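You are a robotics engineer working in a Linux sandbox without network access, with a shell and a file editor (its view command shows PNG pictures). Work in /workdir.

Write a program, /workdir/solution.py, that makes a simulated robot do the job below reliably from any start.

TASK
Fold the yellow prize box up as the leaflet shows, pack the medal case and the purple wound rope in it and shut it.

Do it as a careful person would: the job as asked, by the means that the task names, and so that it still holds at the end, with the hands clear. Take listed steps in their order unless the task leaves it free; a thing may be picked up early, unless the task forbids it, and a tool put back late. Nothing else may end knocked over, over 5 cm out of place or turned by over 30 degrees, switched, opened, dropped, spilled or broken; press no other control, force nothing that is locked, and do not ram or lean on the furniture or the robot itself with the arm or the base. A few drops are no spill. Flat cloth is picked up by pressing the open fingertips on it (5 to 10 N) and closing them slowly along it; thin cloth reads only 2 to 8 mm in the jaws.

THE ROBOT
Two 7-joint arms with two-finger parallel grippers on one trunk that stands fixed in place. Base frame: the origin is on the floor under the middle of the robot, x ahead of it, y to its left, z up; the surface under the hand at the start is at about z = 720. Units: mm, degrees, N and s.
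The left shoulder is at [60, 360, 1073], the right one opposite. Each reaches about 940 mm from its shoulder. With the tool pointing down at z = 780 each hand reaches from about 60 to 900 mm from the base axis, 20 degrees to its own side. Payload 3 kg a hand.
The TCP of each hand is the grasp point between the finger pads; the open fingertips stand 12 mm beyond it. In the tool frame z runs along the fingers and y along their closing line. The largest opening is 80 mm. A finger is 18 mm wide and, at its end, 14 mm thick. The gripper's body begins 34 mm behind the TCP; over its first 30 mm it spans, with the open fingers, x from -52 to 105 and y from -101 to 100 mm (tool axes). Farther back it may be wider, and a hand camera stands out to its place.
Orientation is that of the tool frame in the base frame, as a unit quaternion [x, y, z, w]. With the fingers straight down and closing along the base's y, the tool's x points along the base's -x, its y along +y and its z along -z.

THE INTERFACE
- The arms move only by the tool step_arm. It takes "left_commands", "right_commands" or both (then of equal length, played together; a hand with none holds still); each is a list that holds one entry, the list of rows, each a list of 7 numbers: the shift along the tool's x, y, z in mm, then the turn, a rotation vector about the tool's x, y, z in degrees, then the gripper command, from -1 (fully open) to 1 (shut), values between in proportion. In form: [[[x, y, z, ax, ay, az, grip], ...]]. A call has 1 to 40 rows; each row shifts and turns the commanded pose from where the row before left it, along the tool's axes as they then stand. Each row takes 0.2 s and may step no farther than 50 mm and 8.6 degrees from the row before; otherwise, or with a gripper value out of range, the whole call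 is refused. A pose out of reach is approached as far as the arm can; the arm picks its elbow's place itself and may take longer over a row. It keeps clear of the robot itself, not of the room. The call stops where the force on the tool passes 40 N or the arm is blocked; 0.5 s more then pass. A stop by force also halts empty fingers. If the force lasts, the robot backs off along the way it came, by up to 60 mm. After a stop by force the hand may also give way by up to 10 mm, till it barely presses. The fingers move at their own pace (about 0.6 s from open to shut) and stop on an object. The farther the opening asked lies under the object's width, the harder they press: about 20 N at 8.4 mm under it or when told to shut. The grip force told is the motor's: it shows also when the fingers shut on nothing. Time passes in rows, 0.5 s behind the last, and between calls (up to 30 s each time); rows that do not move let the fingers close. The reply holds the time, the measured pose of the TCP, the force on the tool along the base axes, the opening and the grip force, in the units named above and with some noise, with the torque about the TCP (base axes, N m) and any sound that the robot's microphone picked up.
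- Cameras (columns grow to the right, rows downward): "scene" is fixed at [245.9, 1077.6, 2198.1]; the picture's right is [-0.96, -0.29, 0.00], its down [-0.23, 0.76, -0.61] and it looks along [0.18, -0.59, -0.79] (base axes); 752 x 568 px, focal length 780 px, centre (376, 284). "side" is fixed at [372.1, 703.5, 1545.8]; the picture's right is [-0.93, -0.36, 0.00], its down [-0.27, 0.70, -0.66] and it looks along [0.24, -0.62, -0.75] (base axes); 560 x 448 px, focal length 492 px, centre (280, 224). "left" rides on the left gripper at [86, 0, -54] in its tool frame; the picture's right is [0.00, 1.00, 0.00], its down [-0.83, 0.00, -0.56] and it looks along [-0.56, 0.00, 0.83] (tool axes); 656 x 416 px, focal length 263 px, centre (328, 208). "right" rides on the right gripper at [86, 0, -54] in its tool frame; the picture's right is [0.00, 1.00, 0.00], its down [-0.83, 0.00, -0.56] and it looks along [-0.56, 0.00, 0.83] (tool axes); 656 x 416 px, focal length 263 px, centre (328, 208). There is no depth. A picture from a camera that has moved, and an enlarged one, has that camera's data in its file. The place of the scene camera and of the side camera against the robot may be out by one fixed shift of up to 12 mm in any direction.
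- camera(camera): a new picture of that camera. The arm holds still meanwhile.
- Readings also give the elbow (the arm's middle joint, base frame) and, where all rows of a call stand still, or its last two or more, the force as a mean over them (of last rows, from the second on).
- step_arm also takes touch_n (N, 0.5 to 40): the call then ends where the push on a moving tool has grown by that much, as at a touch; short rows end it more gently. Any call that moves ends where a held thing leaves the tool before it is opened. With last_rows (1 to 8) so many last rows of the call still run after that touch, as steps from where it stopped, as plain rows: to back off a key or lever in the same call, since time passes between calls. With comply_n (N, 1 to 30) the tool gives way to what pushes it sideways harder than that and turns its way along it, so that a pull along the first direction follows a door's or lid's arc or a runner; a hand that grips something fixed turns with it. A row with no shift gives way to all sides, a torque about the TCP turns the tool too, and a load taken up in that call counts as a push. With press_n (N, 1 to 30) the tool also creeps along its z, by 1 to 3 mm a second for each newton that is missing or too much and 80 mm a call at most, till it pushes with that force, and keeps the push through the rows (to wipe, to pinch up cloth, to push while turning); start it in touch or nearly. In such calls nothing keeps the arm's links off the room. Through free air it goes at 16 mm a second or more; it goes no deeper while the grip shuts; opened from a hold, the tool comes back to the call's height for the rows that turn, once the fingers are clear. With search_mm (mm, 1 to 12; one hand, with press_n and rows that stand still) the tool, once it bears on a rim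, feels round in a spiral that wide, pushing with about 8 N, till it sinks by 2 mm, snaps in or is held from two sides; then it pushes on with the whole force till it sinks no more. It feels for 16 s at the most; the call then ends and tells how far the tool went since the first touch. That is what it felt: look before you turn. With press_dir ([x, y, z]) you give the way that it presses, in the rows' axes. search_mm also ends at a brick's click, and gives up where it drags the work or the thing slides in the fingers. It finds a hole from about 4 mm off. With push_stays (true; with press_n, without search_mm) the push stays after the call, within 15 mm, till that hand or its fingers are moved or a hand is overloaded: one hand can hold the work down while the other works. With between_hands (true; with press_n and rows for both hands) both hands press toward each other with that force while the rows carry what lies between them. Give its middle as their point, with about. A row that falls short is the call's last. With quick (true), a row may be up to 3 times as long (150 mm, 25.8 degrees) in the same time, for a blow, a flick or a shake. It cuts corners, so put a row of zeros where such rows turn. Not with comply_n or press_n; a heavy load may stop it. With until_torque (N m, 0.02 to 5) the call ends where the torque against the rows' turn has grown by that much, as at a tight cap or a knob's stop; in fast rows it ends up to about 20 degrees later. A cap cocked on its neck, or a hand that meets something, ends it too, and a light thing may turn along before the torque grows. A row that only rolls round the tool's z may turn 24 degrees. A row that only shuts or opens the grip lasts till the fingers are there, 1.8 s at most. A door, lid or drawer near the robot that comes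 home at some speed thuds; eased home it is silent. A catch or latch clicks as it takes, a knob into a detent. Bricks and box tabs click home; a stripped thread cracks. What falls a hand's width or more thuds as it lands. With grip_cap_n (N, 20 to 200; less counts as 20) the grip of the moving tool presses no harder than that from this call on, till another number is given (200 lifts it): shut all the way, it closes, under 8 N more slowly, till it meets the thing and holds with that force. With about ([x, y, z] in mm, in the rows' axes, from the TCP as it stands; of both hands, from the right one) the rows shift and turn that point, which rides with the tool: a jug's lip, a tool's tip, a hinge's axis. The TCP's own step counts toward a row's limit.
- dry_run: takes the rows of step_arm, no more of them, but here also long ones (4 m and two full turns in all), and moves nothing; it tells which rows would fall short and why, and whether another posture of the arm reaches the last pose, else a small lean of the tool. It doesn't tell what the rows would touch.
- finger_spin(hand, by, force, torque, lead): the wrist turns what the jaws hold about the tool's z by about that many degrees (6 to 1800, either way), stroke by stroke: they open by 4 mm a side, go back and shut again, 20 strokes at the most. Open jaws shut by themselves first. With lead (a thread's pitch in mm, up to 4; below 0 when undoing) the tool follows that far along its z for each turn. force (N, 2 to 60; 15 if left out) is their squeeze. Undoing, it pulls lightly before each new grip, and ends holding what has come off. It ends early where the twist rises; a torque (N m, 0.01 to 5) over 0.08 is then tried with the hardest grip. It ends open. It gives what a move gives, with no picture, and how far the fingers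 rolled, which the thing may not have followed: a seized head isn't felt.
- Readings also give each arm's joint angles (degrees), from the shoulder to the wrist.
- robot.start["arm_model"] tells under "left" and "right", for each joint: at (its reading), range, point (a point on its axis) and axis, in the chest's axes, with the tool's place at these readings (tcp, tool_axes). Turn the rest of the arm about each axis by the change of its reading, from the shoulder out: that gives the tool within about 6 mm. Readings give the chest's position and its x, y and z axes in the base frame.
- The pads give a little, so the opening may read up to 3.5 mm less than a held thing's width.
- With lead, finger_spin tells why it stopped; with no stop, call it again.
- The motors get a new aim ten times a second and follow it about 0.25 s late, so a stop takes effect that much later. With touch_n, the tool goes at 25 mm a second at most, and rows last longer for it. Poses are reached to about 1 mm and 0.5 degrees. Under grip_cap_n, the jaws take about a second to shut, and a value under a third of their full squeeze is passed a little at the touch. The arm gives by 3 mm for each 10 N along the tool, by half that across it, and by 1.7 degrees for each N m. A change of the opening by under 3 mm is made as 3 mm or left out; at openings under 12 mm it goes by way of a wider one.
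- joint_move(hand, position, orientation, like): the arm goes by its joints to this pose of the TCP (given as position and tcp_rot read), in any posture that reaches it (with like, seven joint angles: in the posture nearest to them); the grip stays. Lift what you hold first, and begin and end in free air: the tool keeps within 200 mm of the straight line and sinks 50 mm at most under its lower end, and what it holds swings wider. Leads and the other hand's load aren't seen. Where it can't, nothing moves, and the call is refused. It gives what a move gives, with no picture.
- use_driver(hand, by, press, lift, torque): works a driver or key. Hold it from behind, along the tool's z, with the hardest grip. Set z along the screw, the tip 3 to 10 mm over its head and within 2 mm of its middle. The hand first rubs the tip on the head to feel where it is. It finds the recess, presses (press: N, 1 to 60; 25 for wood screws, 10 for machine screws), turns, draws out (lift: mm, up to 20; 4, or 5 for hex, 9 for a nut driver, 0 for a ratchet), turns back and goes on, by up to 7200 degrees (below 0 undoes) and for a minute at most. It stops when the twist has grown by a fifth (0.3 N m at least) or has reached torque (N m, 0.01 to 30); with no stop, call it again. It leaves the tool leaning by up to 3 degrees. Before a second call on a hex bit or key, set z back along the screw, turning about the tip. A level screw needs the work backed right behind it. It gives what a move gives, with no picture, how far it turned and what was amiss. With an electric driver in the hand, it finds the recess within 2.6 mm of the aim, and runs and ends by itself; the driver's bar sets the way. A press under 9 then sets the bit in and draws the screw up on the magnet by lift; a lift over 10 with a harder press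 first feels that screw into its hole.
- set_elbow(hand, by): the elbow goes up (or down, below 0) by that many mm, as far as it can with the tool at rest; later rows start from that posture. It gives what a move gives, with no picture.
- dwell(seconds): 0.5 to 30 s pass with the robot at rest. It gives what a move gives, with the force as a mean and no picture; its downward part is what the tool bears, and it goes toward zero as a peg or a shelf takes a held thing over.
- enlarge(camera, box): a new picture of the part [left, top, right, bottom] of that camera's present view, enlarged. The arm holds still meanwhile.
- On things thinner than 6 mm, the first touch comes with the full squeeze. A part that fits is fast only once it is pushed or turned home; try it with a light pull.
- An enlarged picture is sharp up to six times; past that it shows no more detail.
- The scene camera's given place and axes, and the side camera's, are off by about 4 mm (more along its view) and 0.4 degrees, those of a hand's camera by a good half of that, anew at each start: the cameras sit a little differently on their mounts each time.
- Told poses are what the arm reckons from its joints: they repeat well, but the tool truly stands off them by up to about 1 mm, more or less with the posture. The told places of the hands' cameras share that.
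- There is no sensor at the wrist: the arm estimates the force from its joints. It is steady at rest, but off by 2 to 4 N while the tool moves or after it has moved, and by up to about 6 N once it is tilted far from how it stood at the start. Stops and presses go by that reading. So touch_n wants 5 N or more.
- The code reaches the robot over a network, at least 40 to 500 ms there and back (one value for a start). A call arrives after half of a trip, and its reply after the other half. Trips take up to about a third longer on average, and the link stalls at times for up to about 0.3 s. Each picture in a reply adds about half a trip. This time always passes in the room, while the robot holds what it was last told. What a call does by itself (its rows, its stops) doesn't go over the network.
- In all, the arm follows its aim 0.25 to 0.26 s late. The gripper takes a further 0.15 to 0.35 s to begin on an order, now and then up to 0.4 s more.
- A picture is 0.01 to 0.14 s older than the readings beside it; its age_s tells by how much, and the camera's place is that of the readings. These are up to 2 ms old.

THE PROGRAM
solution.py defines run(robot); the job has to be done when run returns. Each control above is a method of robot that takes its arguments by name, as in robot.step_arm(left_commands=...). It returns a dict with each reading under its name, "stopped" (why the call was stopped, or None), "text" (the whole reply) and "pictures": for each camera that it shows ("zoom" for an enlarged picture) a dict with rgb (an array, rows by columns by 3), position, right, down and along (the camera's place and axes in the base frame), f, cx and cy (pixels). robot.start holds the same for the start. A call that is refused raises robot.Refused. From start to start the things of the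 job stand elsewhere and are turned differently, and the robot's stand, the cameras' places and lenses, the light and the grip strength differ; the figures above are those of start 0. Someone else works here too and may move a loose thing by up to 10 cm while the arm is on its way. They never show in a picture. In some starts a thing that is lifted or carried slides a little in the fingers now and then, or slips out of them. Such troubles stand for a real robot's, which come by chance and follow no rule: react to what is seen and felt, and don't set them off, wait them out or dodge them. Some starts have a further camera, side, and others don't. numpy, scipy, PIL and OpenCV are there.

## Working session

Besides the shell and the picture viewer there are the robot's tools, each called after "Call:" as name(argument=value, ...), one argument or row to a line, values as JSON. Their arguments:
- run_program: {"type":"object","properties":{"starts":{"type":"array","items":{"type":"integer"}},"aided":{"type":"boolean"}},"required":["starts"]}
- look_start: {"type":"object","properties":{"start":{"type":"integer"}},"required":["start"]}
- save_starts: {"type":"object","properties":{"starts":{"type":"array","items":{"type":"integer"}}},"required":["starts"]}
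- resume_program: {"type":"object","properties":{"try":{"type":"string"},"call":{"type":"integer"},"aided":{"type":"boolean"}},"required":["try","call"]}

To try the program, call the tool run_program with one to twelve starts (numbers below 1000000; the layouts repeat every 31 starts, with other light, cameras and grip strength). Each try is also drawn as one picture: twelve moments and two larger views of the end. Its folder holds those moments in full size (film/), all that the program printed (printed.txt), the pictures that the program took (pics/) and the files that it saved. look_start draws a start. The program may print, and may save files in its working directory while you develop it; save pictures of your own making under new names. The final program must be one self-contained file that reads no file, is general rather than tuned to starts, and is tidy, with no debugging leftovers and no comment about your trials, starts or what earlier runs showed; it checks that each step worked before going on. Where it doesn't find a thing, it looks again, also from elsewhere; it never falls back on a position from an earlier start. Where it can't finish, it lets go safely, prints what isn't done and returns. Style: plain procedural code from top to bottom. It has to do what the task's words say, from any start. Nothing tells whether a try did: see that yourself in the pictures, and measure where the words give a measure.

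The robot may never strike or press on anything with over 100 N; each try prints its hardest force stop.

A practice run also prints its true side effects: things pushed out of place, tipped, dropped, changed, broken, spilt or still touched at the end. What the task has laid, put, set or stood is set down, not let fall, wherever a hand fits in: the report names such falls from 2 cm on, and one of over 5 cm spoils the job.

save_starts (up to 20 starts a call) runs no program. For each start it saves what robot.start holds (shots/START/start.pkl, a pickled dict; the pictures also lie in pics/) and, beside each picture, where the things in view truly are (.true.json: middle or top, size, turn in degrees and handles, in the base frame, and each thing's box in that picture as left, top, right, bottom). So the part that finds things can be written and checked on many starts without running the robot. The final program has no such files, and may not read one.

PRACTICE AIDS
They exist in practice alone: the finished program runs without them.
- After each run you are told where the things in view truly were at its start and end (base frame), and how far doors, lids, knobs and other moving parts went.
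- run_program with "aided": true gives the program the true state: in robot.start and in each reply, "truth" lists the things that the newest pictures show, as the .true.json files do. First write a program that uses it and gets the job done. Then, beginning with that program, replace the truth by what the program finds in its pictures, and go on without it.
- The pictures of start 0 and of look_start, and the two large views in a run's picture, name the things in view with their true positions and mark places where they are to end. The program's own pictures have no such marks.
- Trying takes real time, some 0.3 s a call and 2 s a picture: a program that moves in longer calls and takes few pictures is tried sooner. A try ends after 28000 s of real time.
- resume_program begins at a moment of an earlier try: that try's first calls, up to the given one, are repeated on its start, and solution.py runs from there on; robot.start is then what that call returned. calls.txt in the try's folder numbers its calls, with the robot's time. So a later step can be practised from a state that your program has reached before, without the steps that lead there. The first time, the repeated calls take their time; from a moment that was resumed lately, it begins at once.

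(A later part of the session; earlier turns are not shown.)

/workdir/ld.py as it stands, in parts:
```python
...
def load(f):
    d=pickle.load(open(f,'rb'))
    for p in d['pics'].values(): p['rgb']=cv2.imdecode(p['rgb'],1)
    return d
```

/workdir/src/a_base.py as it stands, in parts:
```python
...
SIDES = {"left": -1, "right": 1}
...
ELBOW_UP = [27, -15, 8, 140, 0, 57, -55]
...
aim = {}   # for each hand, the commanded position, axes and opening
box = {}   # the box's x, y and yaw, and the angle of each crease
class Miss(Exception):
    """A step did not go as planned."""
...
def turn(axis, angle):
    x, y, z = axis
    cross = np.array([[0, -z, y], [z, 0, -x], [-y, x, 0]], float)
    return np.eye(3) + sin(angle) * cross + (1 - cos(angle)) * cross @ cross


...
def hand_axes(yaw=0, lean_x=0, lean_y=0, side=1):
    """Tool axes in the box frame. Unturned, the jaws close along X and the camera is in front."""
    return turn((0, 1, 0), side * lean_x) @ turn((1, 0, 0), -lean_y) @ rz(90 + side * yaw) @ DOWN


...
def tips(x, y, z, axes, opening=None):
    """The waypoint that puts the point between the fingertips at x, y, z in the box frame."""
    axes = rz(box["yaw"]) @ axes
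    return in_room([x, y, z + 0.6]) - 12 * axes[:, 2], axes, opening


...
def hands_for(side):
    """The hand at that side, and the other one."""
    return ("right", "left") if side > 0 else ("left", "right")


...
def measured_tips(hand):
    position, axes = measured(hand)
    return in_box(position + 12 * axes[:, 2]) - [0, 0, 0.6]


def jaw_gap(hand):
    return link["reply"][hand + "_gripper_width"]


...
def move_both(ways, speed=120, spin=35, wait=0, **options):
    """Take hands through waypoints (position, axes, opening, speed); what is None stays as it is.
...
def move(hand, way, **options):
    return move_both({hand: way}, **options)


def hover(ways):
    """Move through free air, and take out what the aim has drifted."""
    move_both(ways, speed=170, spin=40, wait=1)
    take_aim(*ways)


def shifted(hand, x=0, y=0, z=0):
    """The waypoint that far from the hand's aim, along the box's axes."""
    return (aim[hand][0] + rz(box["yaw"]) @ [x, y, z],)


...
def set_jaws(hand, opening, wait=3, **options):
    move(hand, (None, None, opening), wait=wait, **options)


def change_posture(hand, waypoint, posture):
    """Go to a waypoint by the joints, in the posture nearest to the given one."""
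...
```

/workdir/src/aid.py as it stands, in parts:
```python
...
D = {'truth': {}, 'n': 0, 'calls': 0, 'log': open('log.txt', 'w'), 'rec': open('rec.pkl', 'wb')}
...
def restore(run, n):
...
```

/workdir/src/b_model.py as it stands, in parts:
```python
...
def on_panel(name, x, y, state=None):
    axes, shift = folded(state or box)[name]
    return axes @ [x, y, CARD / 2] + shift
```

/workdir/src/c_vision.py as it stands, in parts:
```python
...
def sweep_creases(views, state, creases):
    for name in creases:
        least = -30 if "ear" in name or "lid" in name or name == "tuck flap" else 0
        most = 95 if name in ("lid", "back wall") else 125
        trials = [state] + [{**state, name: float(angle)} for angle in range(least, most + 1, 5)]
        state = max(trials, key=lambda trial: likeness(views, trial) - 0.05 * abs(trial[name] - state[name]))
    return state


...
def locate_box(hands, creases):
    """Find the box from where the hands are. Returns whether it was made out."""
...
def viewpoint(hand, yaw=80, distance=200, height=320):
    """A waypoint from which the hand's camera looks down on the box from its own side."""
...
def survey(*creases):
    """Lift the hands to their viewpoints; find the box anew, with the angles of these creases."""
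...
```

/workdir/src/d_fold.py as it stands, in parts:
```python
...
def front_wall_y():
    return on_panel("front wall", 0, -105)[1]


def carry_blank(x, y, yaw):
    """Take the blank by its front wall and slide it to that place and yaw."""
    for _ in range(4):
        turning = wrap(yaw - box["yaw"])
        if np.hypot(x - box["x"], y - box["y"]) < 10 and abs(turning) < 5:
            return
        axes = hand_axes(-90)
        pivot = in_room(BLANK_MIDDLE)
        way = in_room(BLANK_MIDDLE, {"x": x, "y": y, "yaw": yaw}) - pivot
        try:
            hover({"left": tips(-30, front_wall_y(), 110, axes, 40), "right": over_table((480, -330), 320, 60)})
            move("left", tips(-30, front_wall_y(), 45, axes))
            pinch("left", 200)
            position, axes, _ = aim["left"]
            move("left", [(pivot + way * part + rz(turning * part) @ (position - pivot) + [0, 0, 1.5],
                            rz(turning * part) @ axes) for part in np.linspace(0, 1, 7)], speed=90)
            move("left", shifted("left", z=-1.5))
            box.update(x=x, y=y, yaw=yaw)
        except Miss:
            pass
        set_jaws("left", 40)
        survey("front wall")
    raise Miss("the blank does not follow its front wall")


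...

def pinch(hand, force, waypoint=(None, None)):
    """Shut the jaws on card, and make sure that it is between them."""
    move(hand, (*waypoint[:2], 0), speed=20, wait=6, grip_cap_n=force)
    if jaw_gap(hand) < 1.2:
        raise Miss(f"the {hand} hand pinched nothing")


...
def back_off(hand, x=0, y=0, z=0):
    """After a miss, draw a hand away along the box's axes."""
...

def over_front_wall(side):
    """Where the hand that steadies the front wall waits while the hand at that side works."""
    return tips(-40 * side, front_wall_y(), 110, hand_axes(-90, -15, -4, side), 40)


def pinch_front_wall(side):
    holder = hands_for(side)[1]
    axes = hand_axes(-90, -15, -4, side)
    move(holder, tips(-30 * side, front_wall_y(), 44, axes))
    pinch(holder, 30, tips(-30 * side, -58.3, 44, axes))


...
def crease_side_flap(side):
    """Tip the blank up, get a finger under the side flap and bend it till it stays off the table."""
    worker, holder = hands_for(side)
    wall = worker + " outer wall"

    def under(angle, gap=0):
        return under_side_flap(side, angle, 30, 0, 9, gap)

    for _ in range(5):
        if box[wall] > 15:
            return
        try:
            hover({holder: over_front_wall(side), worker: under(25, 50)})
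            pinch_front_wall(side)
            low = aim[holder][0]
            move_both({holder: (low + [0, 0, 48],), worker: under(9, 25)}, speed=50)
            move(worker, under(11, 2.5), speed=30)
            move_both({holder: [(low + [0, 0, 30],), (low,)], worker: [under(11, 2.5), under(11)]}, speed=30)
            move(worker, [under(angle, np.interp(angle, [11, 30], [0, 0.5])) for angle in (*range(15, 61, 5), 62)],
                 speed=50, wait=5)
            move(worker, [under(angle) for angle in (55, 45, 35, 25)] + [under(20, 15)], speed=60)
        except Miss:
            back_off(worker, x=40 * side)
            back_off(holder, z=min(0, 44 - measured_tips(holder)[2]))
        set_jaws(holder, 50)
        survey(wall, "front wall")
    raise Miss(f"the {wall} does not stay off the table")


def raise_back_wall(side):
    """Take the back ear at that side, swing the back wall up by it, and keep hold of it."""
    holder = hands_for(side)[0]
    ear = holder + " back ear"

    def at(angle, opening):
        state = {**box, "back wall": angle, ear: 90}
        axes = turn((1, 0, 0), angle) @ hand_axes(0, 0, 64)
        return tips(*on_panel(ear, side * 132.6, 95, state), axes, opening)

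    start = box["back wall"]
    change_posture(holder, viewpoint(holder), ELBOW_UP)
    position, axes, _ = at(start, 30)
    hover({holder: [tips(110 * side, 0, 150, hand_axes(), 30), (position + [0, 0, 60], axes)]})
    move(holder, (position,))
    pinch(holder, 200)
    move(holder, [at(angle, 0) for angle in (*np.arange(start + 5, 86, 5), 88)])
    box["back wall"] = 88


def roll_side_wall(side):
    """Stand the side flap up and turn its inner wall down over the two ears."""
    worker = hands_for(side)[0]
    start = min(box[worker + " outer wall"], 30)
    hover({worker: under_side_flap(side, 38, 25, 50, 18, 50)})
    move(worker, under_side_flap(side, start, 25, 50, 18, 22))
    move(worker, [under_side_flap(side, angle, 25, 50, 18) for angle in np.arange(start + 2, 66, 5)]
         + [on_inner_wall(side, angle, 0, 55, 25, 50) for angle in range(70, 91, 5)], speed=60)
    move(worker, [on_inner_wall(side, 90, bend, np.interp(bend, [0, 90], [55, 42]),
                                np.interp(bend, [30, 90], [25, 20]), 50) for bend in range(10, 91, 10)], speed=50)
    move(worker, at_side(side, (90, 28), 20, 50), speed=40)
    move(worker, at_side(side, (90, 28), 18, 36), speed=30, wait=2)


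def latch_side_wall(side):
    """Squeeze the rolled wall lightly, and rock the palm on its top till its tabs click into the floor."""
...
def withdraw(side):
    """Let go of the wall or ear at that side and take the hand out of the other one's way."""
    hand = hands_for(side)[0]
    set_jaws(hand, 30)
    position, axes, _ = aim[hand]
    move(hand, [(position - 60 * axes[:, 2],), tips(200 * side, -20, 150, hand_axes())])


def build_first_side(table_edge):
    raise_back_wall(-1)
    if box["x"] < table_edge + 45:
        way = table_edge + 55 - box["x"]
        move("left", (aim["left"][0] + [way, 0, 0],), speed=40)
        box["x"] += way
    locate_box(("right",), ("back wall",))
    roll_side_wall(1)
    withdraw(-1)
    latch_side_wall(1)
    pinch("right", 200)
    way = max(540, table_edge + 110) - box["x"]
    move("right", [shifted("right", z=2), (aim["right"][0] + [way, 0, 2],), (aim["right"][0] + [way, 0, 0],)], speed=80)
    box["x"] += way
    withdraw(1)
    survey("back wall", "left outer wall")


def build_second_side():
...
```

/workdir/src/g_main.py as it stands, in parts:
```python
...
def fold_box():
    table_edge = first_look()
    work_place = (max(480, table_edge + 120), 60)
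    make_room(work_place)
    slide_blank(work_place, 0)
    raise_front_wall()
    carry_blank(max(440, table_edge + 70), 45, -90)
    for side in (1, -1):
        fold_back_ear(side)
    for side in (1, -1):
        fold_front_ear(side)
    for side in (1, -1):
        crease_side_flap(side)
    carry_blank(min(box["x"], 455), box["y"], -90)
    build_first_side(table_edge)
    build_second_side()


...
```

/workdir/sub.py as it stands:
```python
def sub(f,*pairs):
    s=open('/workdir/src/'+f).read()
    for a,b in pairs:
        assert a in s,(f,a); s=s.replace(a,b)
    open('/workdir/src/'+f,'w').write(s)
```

View /tmp/o.png

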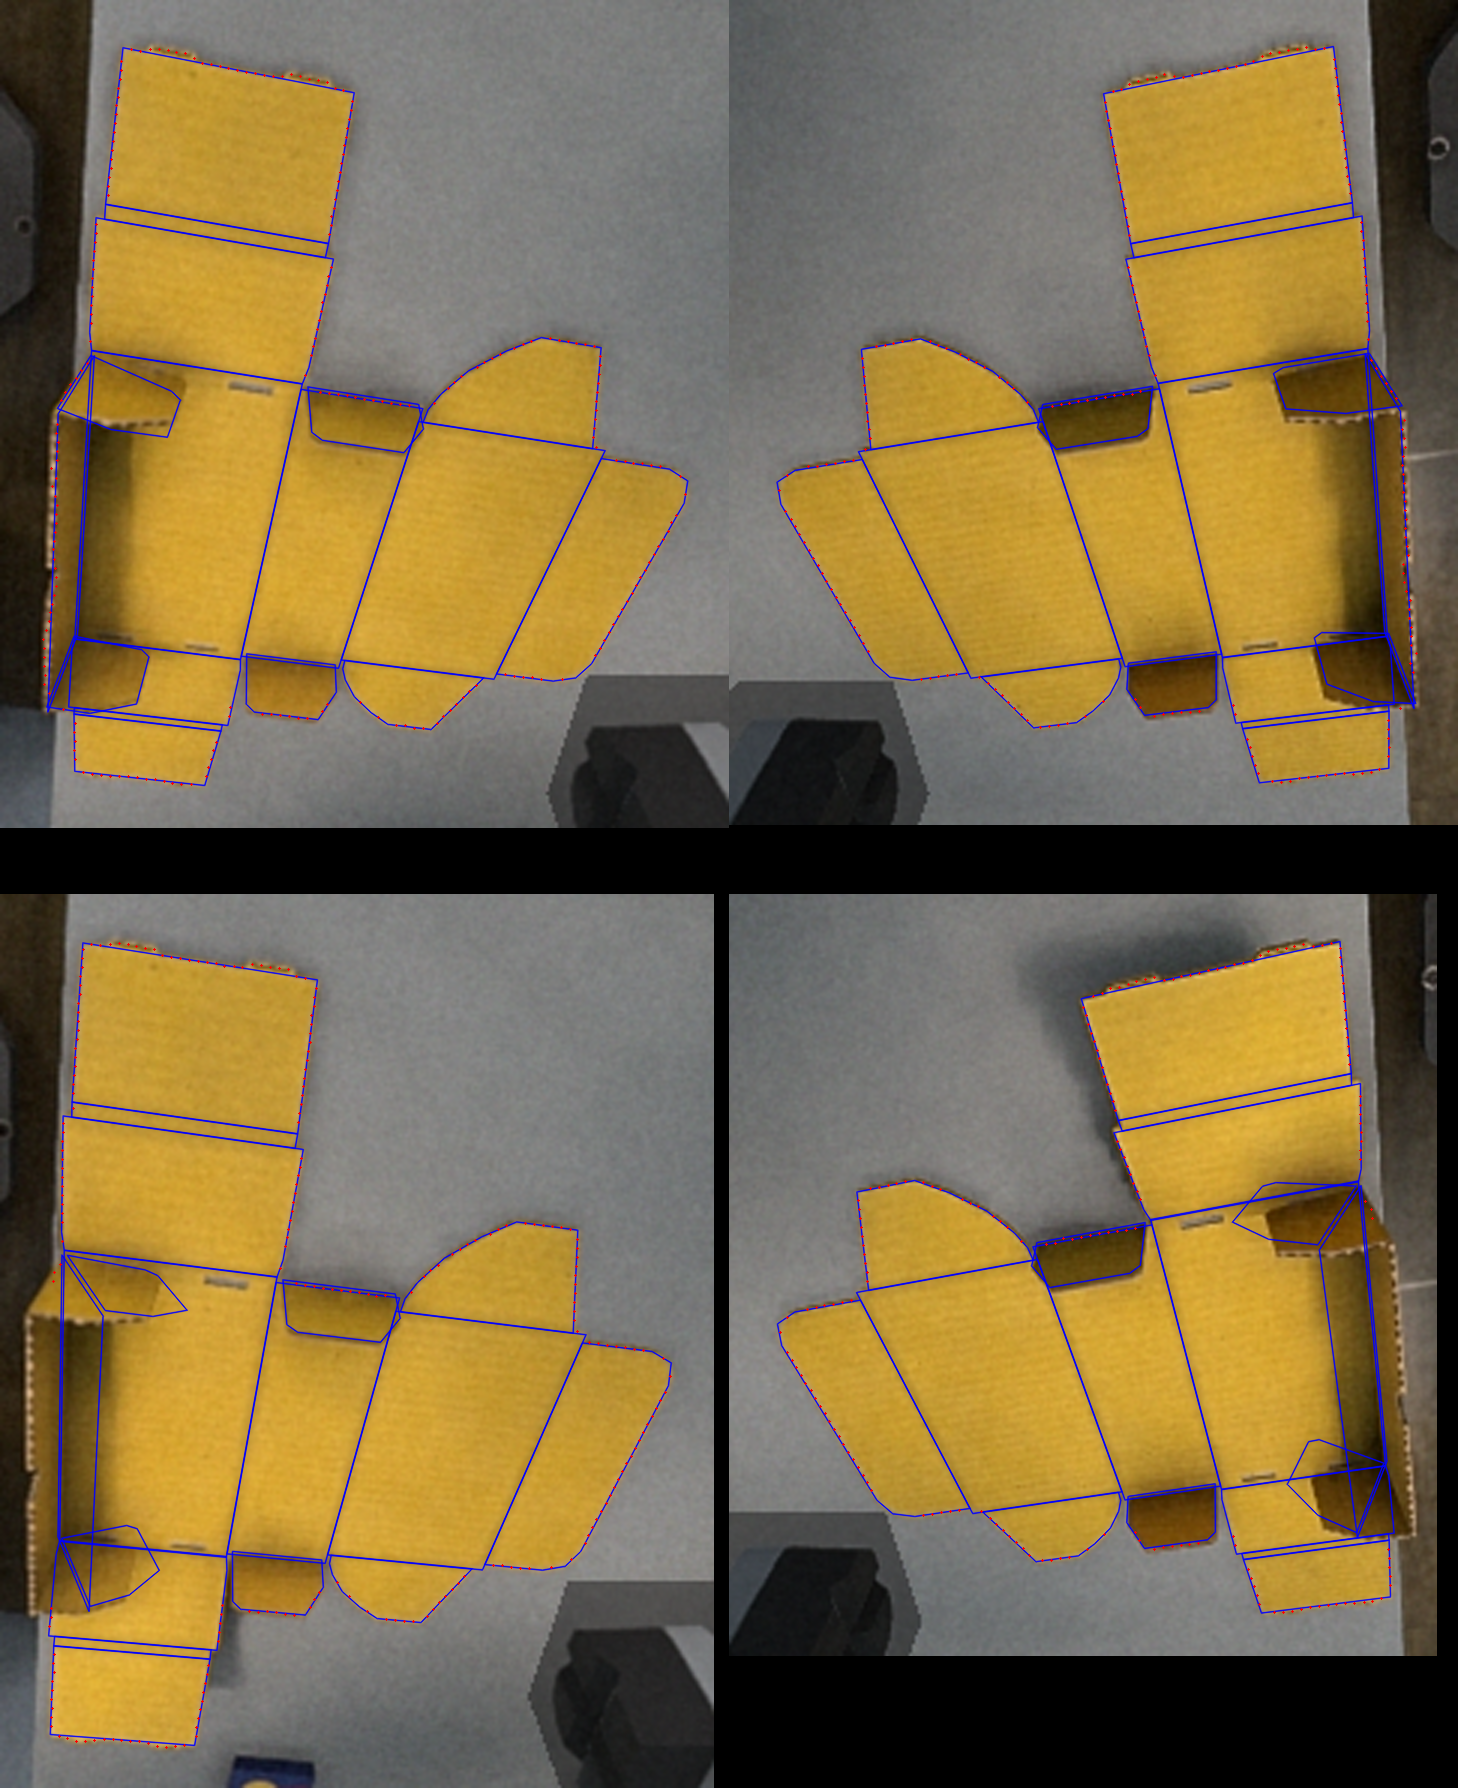

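```bash
cd /workdir; cat > /tmp/e.py <<'E'
from sub import sub
sub('c_vision.py',
('''        most = 95 if name in ("lid", "back wall") else 125
''','''        most = 95 if name in ("lid", "back wall", "front wall") or "ear" in name else 125
'''))
sub('d_fold.py',
('''def over_front_wall(side):
    """Where the hand that steadies the front wall waits while the hand at that side works."""
    return tips(-40 * side, front_wall_y(), 110, hand_axes(-90, -15, -4, side), 40)


def pinch_front_wall(side):
    holder = hands_for(side)[1]
    axes = hand_axes(-90, -15, -4, side)
    move(holder, tips(-30 * side, front_wall_y(), 44, axes))
    pinch(holder, 30, tips(-30 * side, -58.3, 44, axes))
''','''def over_front_wall(side, x=30):
    """Where the hand that steadies the front wall waits while the hand at that side works."""
    return tips(-(x + 10) * side, front_wall_y(), 110, hand_axes(-90, -15, -4, side), 40)


def feel_down(hand, waypoint):
    """Lower open jaws round a wall or an ear."""
    if move(hand, waypoint, touch_n=12):
        raise Miss(f"a finger of the {hand} hand came down on the card")


def pinch_front_wall(side, x=30):
    holder = hands_for(side)[1]
    axes = hand_axes(-90, -15, -4, side)
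    feel_down(holder, tips(-x * side, front_wall_y(), 44, axes))
    pinch(holder, 30, tips(-x * side, -58.3, 44, axes))
'''),
('''            move("left", tips(-30, front_wall_y(), 45, axes))
''','''            feel_down("left", tips(-30, front_wall_y(), 45, axes))
'''),
('''            back_off(holder, z=min(0, 44 - measured_tips(holder)[2]))
''','''            if holds_card(holder):
                back_off(holder, z=44 - measured_tips(holder)[2])
'''),
('''def pinch(hand, force, waypoint=(None, None)):
    """Shut the jaws on card, and make sure that it is between them."""
    move(hand, (*waypoint[:2], 0), speed=20, wait=6, grip_cap_n=force)
    if jaw_gap(hand) < 1.2:
''','''def holds_card(hand):
    return aim[hand][2] == 0 and jaw_gap(hand) > 1.2


def pinch(hand, force, waypoint=(None, None)):
    """Shut the jaws on card, and make sure that it is between them."""
    move(hand, (*waypoint[:2], 0), speed=20, wait=6, grip_cap_n=force)
    if not holds_card(hand):
'''))
s=open('src/d_fold.py').read()
a=s.index('def raise_back_wall'); b=s.index('def roll_side_wall')
s=s[:a]+'''def raise_back_wall(table_edge):
    """Swing the back wall up by its left ear, which the left hand then keeps hold of."""
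    def at(angle, opening):
        state = {**box, "back wall": angle, "left back ear": 90}
        axes = turn((1, 0, 0), angle) @ hand_axes(0, 0, 64)
        return tips(*on_panel("left back ear", -132.6, 95, state), axes, opening)

    for _ in range(4):
        carry_blank(min(box["x"], 455), box["y"], -90)
        start = box["back wall"]
        position, axes, _ = at(start, 30)
        try:
            change_posture("left", viewpoint("left"), ELBOW_UP)
            hover({"left": [tips(-110, 0, 150, hand_axes(), 30), (position + [0, 0, 60], axes)]})
            hover({"right": over_front_wall(-1, 65)})
            feel_down("left", (position,))
            pinch("left", 200)
            pinch_front_wall(-1, 65)
            move("left", [at(angle, 0) for angle in (*np.arange(start + 5, 86, 5), 88)])
            box["back wall"] = 85
            if box["x"] < table_edge + 45:
                way = table_edge + 55 - box["x"]
                move_both({hand: (aim[hand][0] + [way, 0, 0],) for hand in SIDES}, speed=40)
                box["x"] += way
            set_jaws("right", 40)
            hover({"right": [over_front_wall(-1, 65), viewpoint("right")]})
            if locate_box(("right",), ("back wall",)) and box["back wall"] > 72 and holds_card("left"):
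                return
        except Miss:
            set_jaws("right", 40)
        set_jaws("left", 30)
        survey("back wall", "front wall")
    raise Miss("the back wall does not stand")


'''+s[b:]
a=s.index('    raise_back_wall(-1)'); b=s.index('    roll_side_wall(1)')
s=s[:a]+'    raise_back_wall(table_edge)\n'+s[b:]
open('src/d_fold.py','w').write(s)
sub('g_main.py',('''    carry_blank(min(box["x"], 455), box["y"], -90)
''',''))
E
python3 /tmp/e.py; cat > src/t1.py <<'E'
def job(robot):
    restore('108_start100', 267); box.update(pickle.load(open('/workdir/runs/108_start100/d023.pkl','rb'))['found']); D['verbose'] = True
    build_first_side(402)
    D['verbose'] = False
    build_second_side()
E
./b src/aid.py src/cmp.py src/t1.py; sed -n 266,272p runs/108_start100/calls.txt
```

```text
266 546.6 s joint_move
267 547.6 s joint_move
268 547.9 s camera
269 548.2 s camera
270 550.7 s joint_move
271 555.4 s step_arm
272 556.7 s step_arm
```

Call:
resume_program(
  try="108_start100",
  call=267,
  aided=true,
)

```text
start 100: the program ran to its end; ended at 699 s after 64 calls; force stops 0; side effects: none; picture: runs/109_start100/film.png
truly, at the start (base frame, mm): yellow prize box middle [555.0, 107.0, 721.0], turned -77.0 degrees; medal case middle [763.0, -182.0, 728.0], turned -120.0 degrees; yellow prize box inside top [558.0, 108.0, 723.0], turned -77.0 degrees; purple wound rope middle [578.0, 473.0, 736.0], turned -109.0 degrees; yellow prize box left inner wall middle [507.0, 312.0, 721.0], turned to 0.0 degrees (shut 90.0, open 0.0); yellow prize box left wall top middle [515.0, 276.0, 721.0], turned to 0.0 degrees (shut 90.0, open 0.0); yellow prize box left outer wall middle [524.0, 241.0, 721.0], turned to -0.0 degrees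 (shut 90.0, open 0.0); yellow prize box left back ear middle [612.0, 248.0, 721.0], turned to 0.0 degrees (shut 90.0, open 0.0); yellow prize box left front ear middle [441.0, 209.0, 721.0], turned to -0.0 degrees (shut 90.0, open 0.0); yellow prize box left lid wing middle [700.0, 261.0, 721.0], turned to 0.0 degrees (shut 90.0, open 0.0); yellow prize box back wall middle [641.0, 127.0, 721.0], turned to -0.0 degrees (shut 90.0, open 0.0); yellow prize box front wall middle [468.0, 87.0, 721.0], turned to 0.0 degrees (shut 90.0, open 0.0); yellow prize box right inner wall middle [602.0, -98.0, 721.0], turned to 0.0 degrees (shut 90.0, open 0.0); yellow prize box right wall top middle [594.0, -62.0, 721.0], turned to 0.0 degrees (shut 90.0, open 0.0); yellow prize box lid middle [726.0, 147.0, 721.0], turned to -0.0 degrees (shut 90.0, open 0.0); yellow prize box right outer wall middle [585.0, -26.0, 721.0], turned to -0.0 degrees (shut 90.0, open 0.0)
truly, at the end (base frame, mm): yellow prize box middle [536.0, 43.0, 721.0], turned -89.0 degrees; medal case middle [598.0, -311.0, 728.0], turned -90.0 degrees; yellow prize box inside top [540.0, 43.0, 723.0], turned -89.0 degrees; purple wound rope middle [617.0, 405.0, 736.0], turned -91.0 degrees; yellow prize box left lid wing middle [590.0, 161.0, 842.0], turned to 0.3 degrees (shut 90.0, open 0.0); yellow prize box right lid wing middle [595.0, -73.0, 842.0], turned to 0.2 degrees (shut 90.0, open 0.0); yellow prize box tuck flap middle [593.0, 44.0, 926.0], turned to 0.1 degrees (shut 90.0, open 0.0); yellow prize box left wall top middle [534.0, 143.0, 789.0], turned to 90.3 degrees (shut 90.0, open 0.0); yellow prize box right wall top middle [538.0, -57.0, 789.0], turned to 88.9 degrees (shut 90.0, open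 0.0); yellow prize box lid middle [592.0, 44.0, 842.0], turned to 0.1 degrees (shut 90.0, open 0.0); yellow prize box left outer wall middle [534.0, 146.0, 755.0], turned to 89.6 degrees (shut 90.0, open 0.0); yellow prize box right outer wall middle [538.0, -61.0, 755.0], turned to 89.6 degrees (shut 90.0, open 0.0); yellow prize box left inner wall middle [534.0, 139.0, 756.0], turned to 89.0 degrees (shut 90.0, open 0.0); yellow prize box right inner wall middle [538.0, -54.0, 756.0], turned to 90.4 degrees (shut 90.0, open 0.0); yellow prize box right front ear middle [507.0, -58.0, 754.0], turned to 89.5 degrees (shut 90.0, open 0.0); yellow prize box left front ear middle [502.0, 142.0, 754.0], turned to 89.5 degrees (shut 90.0, open 0.0)
truly, parts that move: yellow prize box left inner wall turns from 90 (shut) to 0 (open) degrees: 0 at the start, 0 to 109.9 on the way, 89 at the end; yellow prize box left wall top turns from 90 (shut) to 0 (open) degrees: 0 at the start, 0 to 98 on the way, 90.3 at the end; yellow prize box left outer wall turns from 90 (shut) to 0 (open) degrees: -0 at the start, -0.2 to 90.4 on the way, 89.6 at the end; yellow prize box left back ear turns from 90 (shut) to 0 (open) degrees: 0 at the start, 0 to 156.4 on the way, 89.5 at the end; yellow prize box left front ear turns from 90 (shut) to 0 (open) degrees: -0 at the start, -40.6 to 159 on the way, 89.5 at the end; yellow prize box left lid wing turns from 90 (shut) to 0 (open) degrees: 0 at the start, 0 to 0.4 on the way, 0.3 at the end; yellow prize box back wall turns from 90 (shut) to 0 (open) degrees: -0 at the start, -0.2 to 89.3 on the way, 89.3 at the end; yellow prize box front wall turns from 90 (shut) to 0 (open) degrees: 0 at the start, 0 to 150.1 on the way, 89.3 at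 the end
```

```bash
cd /workdir; W=190 ./lg runs/109_start100 | head -40
```

```text
== runs/109_start100
 269   554     build_first_side/raise_back_wall/hover l [-101.1   94.6   94.4] F[ 2.3 -2.6 -1.2] w30.5 g0.1
 270   557     build_first_side/raise_back_wall/hover r [ 74.6 -57.1 110.6] F[ 1.1 -0.  -0.1] w40.0 g0.0
 271   560     build_first_side/raise_back_wall/feel_down l [-100.5   95.3   33.3] F[ 2.1 -2.1 -0.1] w30.5 g0.1
 272   563     build_first_side/raise_back_wall/pinch l [-100.4   95.5   33.4] F[ 2.  -1.8 -0.1] w2.5 g24.9
 273   566     build_first_side/raise_back_wall/pinch_front_wall/feel_down r [ 65.7 -56.3  43.3] F[0.7 0.4 1.1] w40.0 g0.1
 274   568     build_first_side/raise_back_wall/pinch_front_wall/pinch r [ 65.4 -58.2  43.3] F[-1.3  0.4  0.5] w2.8 g24.7
 275   572     build_first_side/raise_back_wall l [-100.5   24.6   44.7] F[-2.9  3.   8.8] w2.5 g25.1
 276   575     build_first_side/raise_back_wall/set_jaws r [ 66.  -58.1  43.5] F[ 1.3 -0.4 -0.1] w39.8 g0.1
 277   578     build_first_side/raise_back_wall/hover r [196.9 -15.5 319.6] F[ 0.7 -1.  -0.3] w79.8 g0.1
 278   578 d1 build_first_side/raise_back_wall (450,46,-89) bw84 0.96 err(-0.5,0.6,0.4)  
 279   581     build_first_side/roll_side_wall/hover r [279.1  -4.3  84.9] F[-0.1  0.  -0.1] w49.8 g0.2
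 280   582     build_first_side/roll_side_wall r [272.7  -4.5  38.3] F[-1.4 -0.3 -0.4] w49.8 g0.2
 281   586     build_first_side/roll_side_wall r [137.4  -5.  111.7] F[ 0.2  0.1 -0.2] w49.8 g0.1
 282   589     build_first_side/roll_side_wall r [83.1 -5.  65.5] F[ 0.6 -1.6  2.8] w50.1 g0.2
 283   591     build_first_side/roll_side_wall r [89.1 -5.3 28.5] F[-1.   0.4  4.4] w50.1 g0.6
 284   592     build_first_side/roll_side_wall r [89.5 -4.6 28.1] F[-0.5  1.2  0.1] w34.4 g2.3
 285   595     build_first_side/withdraw/set_jaws l [-98.6  27.9  44.8] F[-0.9  1.6  1.7] w30.5 g0.0
 286   598     build_first_side/withdraw l [-199.7  -18.1  150. ] F[ 0.8 -0.4 -0.5] w30.5 g0.1
 287   600     build_first_side/latch_side_wall r [88.9 -4.4 29.4] F[ 2.2 -0.2 -1. ] w35.0 g0.8
 288   603     build_first_side/latch_side_wall r [101.5  -4.5  30.6] F[ 0.9 -0.   5.3] w12.0 g23.9
 289   605     build_first_side/latch_side_wall r [98.9 -4.2 29.7] F[ 1.2 -1.2  7.4] w9.0 g25.1
 290   607     build_first_side/latch_side_wall/set_jaws r [99.2 -4.3 29.7] F[ 0.1 -0.  -0.3] w9.2 g10.2
 291   610     build_first_side/latch_side_wall r [96.8 -3.5 24.3] F[ 1.8 -2.6 25.8] w9.5 g10.6
 292   613    >> build_first_side/latch_side_wall heard: click, click
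 292   613     build_first_side/latch_side_wall r [98.9 -4.5 23.4] F[ 0.1 -1.6 26.8] w9.5 g11.1
 293   617     build_first_side/latch_side_wall r [100.1  -5.9  22.9] F[ 1.8 -3.1 28. ] w9.5 g11.3
 294   619     build_first_side/latch_side_wall r [102.   -7.4  24. ] F[0.9 0.6 2.2] w9.5 g10.7
 295   621     build_first_side/pinch r [102.7  -7.3  23.8] F[-0.5  0.   2. ] w9.2 g24.5
 296   624     build_first_side r [104.   83.4  23.4] F[0.2 0.7 3.1] w9.2 g24.8
 297   626     build_first_side/withdraw/set_jaws r [102.5  -6.9  23.4] F[ 2.7 -2.   4. ] w30.2 g0.1
 298   628     build_first_side/withdraw r [200.7 -19.7 148.7] F[ 1.3  1.2 -0.1] w30.2 g0.1
 299   630     build_first_side/rise/hover l [-200.5 -108.6  258.1] F[ 0.5 -0.5 -0.8] w30.5 g0.0 r [199.5 -20.2 257.9] F[-1.   0.2 -0.1] w30.2 g0.1
 300   633     build_first_side/go_to_viewpoints/hover l [-198.   -11.1  318.7] F[ 1.1 -1.2 -0.9] w80.1 g0.0 r [196.3 -18.1 319.6] F[-0.6  0.9 -0.9] w79.8 g0.2
 304   640 d2 build_first_side (538,44,-88) bw86 low23 0.9 err(0.2,0.6,0.5)  
 308   649 d3 build_second_side (536,43,-89) bw86 0.98 err(-2.1,-0.6,-0.0)  
 321   680    >> build_second_side/latch_side_wall heard: click, click
 331   698 d4 build_second_side (536,43,-88) bw90 0.82 err(-0.4,-0.2,0.6)  
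 331   698 END
```

```bash
cd /workdir; cat > /tmp/e.py <<'E'
from sub import sub
s=open('src/d_fold.py').read()
a=s.index('def build_first_side')
s=s[:a]+'''def hold_right_wall(x):
    """Take the box by its finished wall, slide it out to that x, and keep hold of it."""
    for _ in range(4):
        try:
            hover({"right": [tips(100, -40, 200, hand_axes(), 36), tips(100, -5, 110, hand_axes())]})
            feel_down("right", tips(100, -5, 32, hand_axes()))
            pinch("right", 200)
            goal = aim["right"][0] + [x - box["x"], 0, 0]
            move("right", [shifted("right", z=2), (goal + [0, 0, 2],), (goal,)], speed=80)
            box["x"] = x
            hover({"left": viewpoint("left")})
            if locate_box(("left",), ("back wall", "left outer wall")) and abs(box["x"] - x) < 10:
                return
        except Miss:
            pass
        withdraw(1)
        survey("back wall", "left outer wall")
    raise Miss("the box does not follow its right wall")


def build_side_wall(side):
    """While the other hand holds the box, lock the wall at that side over its ears."""
    roll_side_wall(side)
    withdraw(-side)
    latch_side_wall(side)
    withdraw(side)
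    survey("back wall")
    if box["back wall"] < 72:
        raise Miss("the side wall does not hold the back wall up")
'''
open('src/d_fold.py','w').write(s)
sub('g_main.py',('''    build_first_side(table_edge)
    build_second_side()
''','''    raise_back_wall(table_edge)
    build_side_wall(1)
    hold_right_wall(max(540, table_edge + 110))
    build_side_wall(-1)
'''))
E
python3 /tmp/e.py; sed -i "s/'build' in w else/'build' in w or 'back_wall' in w or 'hold_' in w else/" sm; ./b src/aid.py src/cmp.py
```

```text
(no output)
```

Call:
run_program(
  starts=[124,125,128,132],
  aided=true,
)

```text
start 124: the program ran to its end; ended at 419 s after 217 calls; force stops 5, the hardest at 40 N; side effects: none; picture: runs/110_start124/film.png
truly, at the start (base frame, mm): yellow prize box middle [582.0, 120.0, 721.0], turned -52.0 degrees; medal case middle [542.0, -258.0, 728.0], turned 31.0 degrees; yellow prize box inside top [585.0, 122.0, 723.0], turned -52.0 degrees; purple wound rope middle [705.0, 406.0, 736.0], turned -161.0 degrees; scrap tray middle [559.0, 720.0, 737.0], turned -90.0 degrees; yellow prize box right inner wall middle [711.0, -46.0, 721.0], turned to 0.0 degrees (shut 90.0, open 0.0); yellow prize box right wall top middle [689.0, -17.0, 721.0], turned to 0.0 degrees (shut 90.0, open 0.0); yellow prize box right front ear middle [590.0, -32.0, 721.0], turned to -0.0 degrees (shut 90.0, open 0.0); leaflet middle [939.0, -187.0, 853.0], turned -99.0 degrees; yellow prize box right outer wall middle [666.0, 12.0, 721.0], turned to -0.0 degrees (shut 90.0, open 0.0); yellow prize box right back ear middle [728.0, 76.0, 721.0], turned to 0.0 degrees (shut 90.0, open 0.0); yellow prize box front wall middle [512.0, 65.0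, 721.0], turned to 0.0 degrees (shut 90.0, open 0.0); wheel middle [649.0, 970.0, 886.0], turned -90.0 degrees; wheel middle [650.0, 970.0, 850.0], turned -90.0 degrees
truly, at the end (base frame, mm): yellow prize box middle [464.0, 44.0, 722.0], turned -90.0 degrees; medal case middle [599.0, -310.0, 728.0], turned 90.0 degrees; yellow prize box inside top [468.0, 44.0, 723.0], turned -90.0 degrees; purple wound rope middle [705.0, 406.0, 736.0], turned -161.0 degrees; yellow prize box left front ear middle [399.0, 167.0, 753.0], turned to -22.4 degrees (shut 90.0, open 0.0); yellow prize box right front ear middle [398.0, -78.0, 753.0], turned to -22.4 degrees (shut 90.0, open 0.0); yellow prize box left inner wall middle [465.0, 255.0, 722.0], turned to 0.1 degrees (shut 90.0, open 0.0); yellow prize box right inner wall middle [463.0, -166.0, 722.0], turned to -0.0 degrees (shut 90.0, open 0.0); yellow prize box left wall top middle [465.0, 218.0, 722.0], turned to 0.0 degrees (shut 90.0, open 0.0); yellow prize box right wall top middle [463.0, -129.0, 722.0], turned to 0.0 degrees (shut 90.0, open 0.0); yellow prize box left outer wall middle [464.0, 181.0, 722.0], turned to 0.0 degrees (shut 90.0, open 0.0); yellow prize box right outer wall middle [464.0, -93.0, 722.0], turned to 0.0 degrees (shut 90.0, open 0.0); yellow prize box left back ear middle [552.0, 169.0, 722.0], turned to 0.5 degrees (shut 90.0, open 0.0); yellow prize box right back ear middle [551.0, -80.0, 722.0], turned to 0.3 degrees (shut 90.0, open 0.0); yellow prize box front wall middle [408.0, 45.0, 755.0], turned to 89.0 degrees (shut 90.0, open 0.0); yellow prize box right lid wing middle [640.0, -73.0, 722.0], turned to 0.3 degrees (shut 90.0, open 0.0)
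truly, parts that move: yellow prize box right inner wall turns from 90 (shut) to 0 (open) degrees: 0 at the start, -0.2 to 0 on the way, -0 at the end; yellow prize box right wall top turns from 90 (shut) to 0 (open) degrees: 0 at the start, -0.2 to 0 on the way, 0 at the end; yellow prize box right front ear turns from 90 (shut) to 0 (open) degrees: -0 at the start, -44.8 to 0.1 on the way, -22.4 at the end; yellow prize box right outer wall turns from 90 (shut) to 0 (open) degrees: -0 at the start, -0 to 0.5 on the way, 0 at the end; yellow prize box right back ear turns from 90 (shut) to 0 (open) degrees: 0 at the start, 0 to 0.5 on the way, 0.3 at the end; yellow prize box front wall turns from 90 (shut) to 0 (open) degrees: 0 at the start, 0 to 151.2 on the way, 89 at the end; yellow prize box left outer wall turns from 90 (shut) to 0 (open) degrees: -0 at the start, -0.1 to 0.3 on the way, 0 at the end; yellow prize box left wall top turns from 90 (shut) to 0 (open) degrees: 0 at the start, -0.1 to 0 on the way, 0 at the end
FAILED the blank does not follow its front wall

start 125: the program ran to its end; ended at 1015 s after 492 calls; force stops 1, the hardest at 40 N; side effects: none; picture: runs/110_start125/film.png
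truly, at the start (base frame, mm): yellow prize box middle [549.0, -35.0, 721.0], turned -104.0 degrees; medal case middle [655.0, -351.0, 728.0], turned 132.0 degrees; yellow prize box inside top [553.0, -36.0, 723.0], turned -104.0 degrees; purple wound rope middle [711.0, 236.0, 736.0], turned -24.0 degrees; yellow prize box right inner wall middle [497.0, -238.0, 721.0], turned to 0.0 degrees (shut 90.0, open 0.0); yellow prize box right wall top middle [506.0, -203.0, 721.0], turned to 0.0 degrees (shut 90.0, open 0.0); yellow prize box right outer wall middle [515.0, -167.0, 721.0], turned to -0.0 degrees (shut 90.0, open 0.0); yellow prize box right back ear middle [603.0, -177.0, 721.0], turned to 0.0 degrees (shut 90.0, open 0.0); yellow prize box right front ear middle [433.0, -134.0, 721.0], turned to -0.0 degrees (shut 90.0, open 0.0); yellow prize box left front ear middle [495.0, 108.0, 721.0], turned to -0.0 degrees (shut 90.0, open 0.0); yellow prize box left inner wall middle [601.0, 169.0, 721.0], turned to 0.0 degrees (shut 90.0, open 0.0); yellow prize box left wall top middle [592.0, 134.0, 721.0], turned to 0.0 degrees (shut 90.0, open 0.0); yellow prize box right lid wing middle [691.0, -191.0, 721.0], turned to 0.0 degrees (shut 90.0, open 0.0); yellow prize box left outer wall middle [583.0, 98.0, 721.0], turned to -0.0 degrees (shut 90.0, open 0.0); yellow prize box back wall middle [635.0, -57.0, 721.0], turned to -0.0 degrees (shut 90.0, open 0.0); yellow prize box front wall middle [463.0, -13.0, 721.0], turned to 0.0 degrees (shut 90.0, open 0.0)
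truly, at the end (base frame, mm): yellow prize box middle [537.0, 46.0, 721.0], turned -89.0 degrees; medal case middle [530.0, 46.0, 731.0], turned 91.0 degrees; yellow prize box inside top [541.0, 46.0, 723.0], turned -89.0 degrees; purple wound rope middle [537.0, 52.0, 756.0], turned 0.0 degrees; yellow prize box right wall top middle [538.0, -54.0, 788.0], turned to 93.0 degrees (shut 90.0, open 0.0); yellow prize box left wall top middle [536.0, 146.0, 788.0], turned to 92.7 degrees (shut 90.0, open 0.0); yellow prize box right front ear middle [507.0, -54.0, 754.0], turned to 89.8 degrees (shut 90.0, open 0.0); yellow prize box right outer wall middle [538.0, -57.0, 755.0], turned to 89.6 degrees (shut 90.0, open 0.0); yellow prize box left outer wall middle [536.0, 150.0, 755.0], turned to 89.6 degrees (shut 90.0, open 0.0); yellow prize box left front ear middle [505.0, 146.0, 754.0], turned to 89.5 degrees (shut 90.0, open 0.0); yellow prize box right lid wing middle [540.0, -44.0, 762.0], turned to 95.0 degrees (shut 90.0, open 0.0); yellow prize box left lid wing middle [538.0, 136.0, 762.0], turned to 96.0 degrees (shut 90.0, open 0.0); yellow prize box right inner wall middle [538.0, -50.0, 755.0], turned to 86.4 degrees (shut 90.0, open 0.0); yellow prize box left inner wall middle [536.0, 143.0, 755.0], turned to 86.7 degrees (shut 90.0, open 0.0); yellow prize box right back ear middle [569.0, -54.0, 753.0], turned to 89.5 degrees (shut 90.0, open 0.0); yellow prize box left back ear middle [566.0, 147.0, 753.0], turned to 89.5 degrees (shut 90.0, open 0.0)
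truly, parts that move: yellow prize box right inner wall turns from 90 (shut) to 0 (open) degrees: 0 at the start, -0.1 to 115.2 on the way, 86.4 at the end; yellow prize box right wall top turns from 90 (shut) to 0 (open) degrees: 0 at the start, 0 to 94.6 on the way, 93 at the end; yellow prize box right outer wall turns from 90 (shut) to 0 (open) degrees: -0 at the start, -0 to 90.4 on the way, 89.6 at the end; yellow prize box right back ear turns from 90 (shut) to 0 (open) degrees: 0 at the start, 0 to 156.3 on the way, 89.5 at the end; yellow prize box right front ear turns from 90 (shut) to 0 (open) degrees: -0 at the start, -32.6 to 160.8 on the way, 89.8 at the end; yellow prize box left front ear turns from 90 (shut) to 0 (open) degrees: -0 at the start, -32.6 to 159.7 on the way, 89.5 at the end; yellow prize box left inner wall turns from 90 (shut) to 0 (open) degrees: 0 at the start, 0 to 112.7 on the way, 86.7 at the end; yellow prize box left wall top turns from 90 (shut) to 0 (open) degrees: 0 at the start, 0 to 98 on the way, 92.7 at the end

start 128: the program ran to its end; ended at 890 s after 448 calls; force stops 2, the hardest at 40 N; side effects: none; picture: runs/110_start128/film.png
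truly, at the start (base frame, mm): yellow prize box middle [597.0, 123.0, 721.0], turned -69.0 degrees; medal case middle [560.0, -224.0, 728.0], turned 50.0 degrees; yellow prize box inside top [601.0, 125.0, 723.0], turned -69.0 degrees; purple wound rope middle [585.0, 512.0, 736.0], turned -64.0 degrees; yellow prize box right front ear middle [561.0, -25.0, 721.0], turned to -0.0 degrees (shut 90.0, open 0.0); yellow prize box front wall middle [515.0, 91.0, 721.0], turned to 0.0 degrees (shut 90.0, open 0.0); yellow prize box right outer wall middle [647.0, -4.0, 721.0], turned to -0.0 degrees (shut 90.0, open 0.0); yellow prize box right wall top middle [661.0, -39.0, 721.0], turned to 0.0 degrees (shut 90.0, open 0.0); yellow prize box right inner wall middle [674.0, -72.0, 721.0], turned to 0.0 degrees (shut 90.0, open 0.0); yellow prize box left inner wall middle [521.0, 319.0, 721.0], turned to 0.0 degrees (shut 90.0, open 0.0); yellow prize box left wall top middle [534.0, 285.0, 721.0], turned to 0.0 degrees (shut 90.0, open 0.0); yellow prize box left front ear middle [470.0, 207.0, 721.0], turned to -0.0 degrees (shut 90.0, open 0.0); yellow prize box left outer wall middle [547.0, 251.0, 721.0], turned to -0.0 degrees (shut 90.0, open 0.0); yellow prize box right back ear middle [724.0, 39.0, 721.0], turned to 0.0 degrees (shut 90.0, open 0.0); yellow prize box back wall middle [680.0, 156.0, 721.0], turned to -0.0 degrees (shut 90.0, open 0.0); yellow prize box left back ear middle [633.0, 271.0, 721.0], turned to 0.0 degrees (shut 90.0, open 0.0)
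truly, at the end (base frame, mm): yellow prize box middle [538.0, 45.0, 721.0], turned -90.0 degrees; medal case middle [528.0, 45.0, 731.0], turned 91.0 degrees; yellow prize box inside top [542.0, 45.0, 723.0], turned -90.0 degrees; purple wound rope middle [537.0, 52.0, 756.0], turned 1.0 degrees; yellow prize box right wall top middle [539.0, -55.0, 788.0], turned to 93.0 degrees (shut 90.0, open 0.0); yellow prize box left wall top middle [538.0, 145.0, 788.0], turned to 92.2 degrees (shut 90.0, open 0.0); yellow prize box right front ear middle [508.0, -55.0, 754.0], turned to 89.7 degrees (shut 90.0, open 0.0); yellow prize box right outer wall middle [539.0, -58.0, 755.0], turned to 89.6 degrees (shut 90.0, open 0.0); yellow prize box left front ear middle [506.0, 145.0, 754.0], turned to 89.5 degrees (shut 90.0, open 0.0); yellow prize box left outer wall middle [538.0, 149.0, 755.0], turned to 89.6 degrees (shut 90.0, open 0.0); yellow prize box right lid wing middle [540.0, -45.0, 762.0], turned to 94.9 degrees (shut 90.0, open 0.0); yellow prize box left lid wing middle [539.0, 135.0, 762.0], turned to 95.0 degrees (shut 90.0, open 0.0); yellow prize box right inner wall middle [539.0, -51.0, 755.0], turned to 86.4 degrees (shut 90.0, open 0.0); yellow prize box left inner wall middle [538.0, 141.0, 755.0], turned to 87.2 degrees (shut 90.0, open 0.0); yellow prize box right back ear middle [569.0, -55.0, 753.0], turned to 89.5 degrees (shut 90.0, open 0.0); yellow prize box left back ear middle [568.0, 145.0, 753.0], turned to 89.5 degrees (shut 90.0, open 0.0)
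truly, parts that move: yellow prize box right front ear turns from 90 (shut) to 0 (open) degrees: -0 at the start, -31.9 to 160.6 on the way, 89.7 at the end; yellow prize box front wall turns from 90 (shut) to 0 (open) degrees: 0 at the start, 0 to 148.1 on the way, 89.3 at the end; yellow prize box right outer wall turns from 90 (shut) to 0 (open) degrees: -0 at the start, -0 to 90.4 on the way, 89.6 at the end; yellow prize box right wall top turns from 90 (shut) to 0 (open) degrees: 0 at the start, -0.1 to 97.8 on the way, 93 at the end; yellow prize box right inner wall turns from 90 (shut) to 0 (open) degrees: 0 at the start, -0.1 to 115.4 on the way, 86.4 at the end; yellow prize box left inner wall turns from 90 (shut) to 0 (open) degrees: 0 at the start, 0 to 114.2 on the way, 87.2 at the end; yellow prize box left wall top turns from 90 (shut) to 0 (open) degrees: 0 at the start, 0 to 98.1 on the way, 92.2 at the end; yellow prize box left front ear turns from 90 (shut) to 0 (open) degrees: -0 at the start, -31.9 to 159 on the way, 89.5 at the end

start 132: the program ran to its end; ended at 902 s after 415 calls; force stops 2, the hardest at 40 N; side effects: none; picture: runs/110_start132/film.png
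truly, at the start (base frame, mm): yellow prize box middle [531.0, 133.0, 721.0], turned -61.0 degrees; medal case middle [538.0, -177.0, 728.0], turned 61.0 degrees; yellow prize box inside top [535.0, 135.0, 723.0], turned -61.0 degrees; purple wound rope middle [604.0, 458.0, 736.0], turned -146.0 degrees; yellow prize box right front ear middle [516.0, -18.0, 721.0], turned to -0.0 degrees (shut 90.0, open 0.0); yellow prize box right wall top middle [616.0, -19.0, 721.0], turned to 0.0 degrees (shut 90.0, open 0.0); yellow prize box right inner wall middle [634.0, -50.0, 721.0], turned to 0.0 degrees (shut 90.0, open 0.0); yellow prize box right outer wall middle [598.0, 14.0, 721.0], turned to -0.0 degrees (shut 90.0, open 0.0); yellow prize box front wall middle [454.0, 90.0, 721.0], turned to 0.0 degrees (shut 90.0, open 0.0); yellow prize box left back ear middle [547.0, 285.0, 721.0], turned to 0.0 degrees (shut 90.0, open 0.0); yellow prize box right back ear middle [669.0, 67.0, 721.0], turned to 0.0 degrees (shut 90.0, open 0.0); yellow prize box left wall top middle [446.0, 285.0, 721.0], turned to 0.0 degrees (shut 90.0, open 0.0); yellow prize box left inner wall middle [429.0, 317.0, 721.0], turned to 0.0 degrees (shut 90.0, open 0.0); yellow prize box left lid wing middle [628.0, 321.0, 721.0], turned to 0.0 degrees (shut 90.0, open 0.0); yellow prize box left outer wall middle [464.0, 253.0, 721.0], turned to -0.0 degrees (shut 90.0, open 0.0); yellow prize box back wall middle [609.0, 177.0, 721.0], turned to -0.0 degrees (shut 90.0, open 0.0)
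truly, at the end (base frame, mm): yellow prize box middle [540.0, 45.0, 721.0], turned -91.0 degrees; medal case middle [530.0, 46.0, 731.0], turned 89.0 degrees; yellow prize box inside top [544.0, 45.0, 723.0], turned -91.0 degrees; purple wound rope middle [537.0, 39.0, 756.0], turned 179.0 degrees; yellow prize box left wall top middle [542.0, 145.0, 788.0], turned to 92.6 degrees (shut 90.0, open 0.0); yellow prize box right wall top middle [538.0, -55.0, 788.0], turned to 92.4 degrees (shut 90.0, open 0.0); yellow prize box left front ear middle [510.0, 146.0, 754.0], turned to 89.5 degrees (shut 90.0, open 0.0); yellow prize box left outer wall middle [542.0, 149.0, 755.0], turned to 89.6 degrees (shut 90.0, open 0.0); yellow prize box right outer wall middle [538.0, -58.0, 755.0], turned to 89.6 degrees (shut 90.0, open 0.0); yellow prize box right front ear middle [506.0, -54.0, 754.0], turned to 89.7 degrees (shut 90.0, open 0.0); yellow prize box left lid wing middle [543.0, 134.0, 762.0], turned to 96.8 degrees (shut 90.0, open 0.0); yellow prize box right lid wing middle [539.0, -45.0, 762.0], turned to 95.2 degrees (shut 90.0, open 0.0); yellow prize box left inner wall middle [541.0, 142.0, 755.0], turned to 86.8 degrees (shut 90.0, open 0.0); yellow prize box right inner wall middle [538.0, -51.0, 755.0], turned to 87.0 degrees (shut 90.0, open 0.0); yellow prize box left back ear middle [572.0, 145.0, 753.0], turned to 89.5 degrees (shut 90.0, open 0.0); yellow prize box right back ear middle [568.0, -55.0, 753.0], turned to 89.6 degrees (shut 90.0, open 0.0)
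truly, parts that move: yellow prize box right front ear turns from 90 (shut) to 0 (open) degrees: -0 at the start, -43.2 to 158.9 on the way, 89.7 at the end; yellow prize box right wall top turns from 90 (shut) to 0 (open) degrees: 0 at the start, -0.1 to 93.5 on the way, 92.4 at the end; yellow prize box right inner wall turns from 90 (shut) to 0 (open) degrees: 0 at the start, -0.1 to 112.3 on the way, 87 at the end; yellow prize box right outer wall turns from 90 (shut) to 0 (open) degrees: -0 at the start, -0 to 90.4 on the way, 89.6 at the end; yellow prize box front wall turns from 90 (shut) to 0 (open) degrees: 0 at the start, 0 to 150.7 on the way, 89.3 at the end; yellow prize box left back ear turns from 90 (shut) to 0 (open) degrees: 0 at the start, 0 to 157.7 on the way, 89.5 at the end; yellow prize box right back ear turns from 90 (shut) to 0 (open) degrees: 0 at the start, 0 to 157.3 on the way, 89.6 at the end; yellow prize box left wall top turns from 90 (shut) to 0 (open) degrees: 0 at the start, 0 to 98 on the way, 92.6 at the end
```

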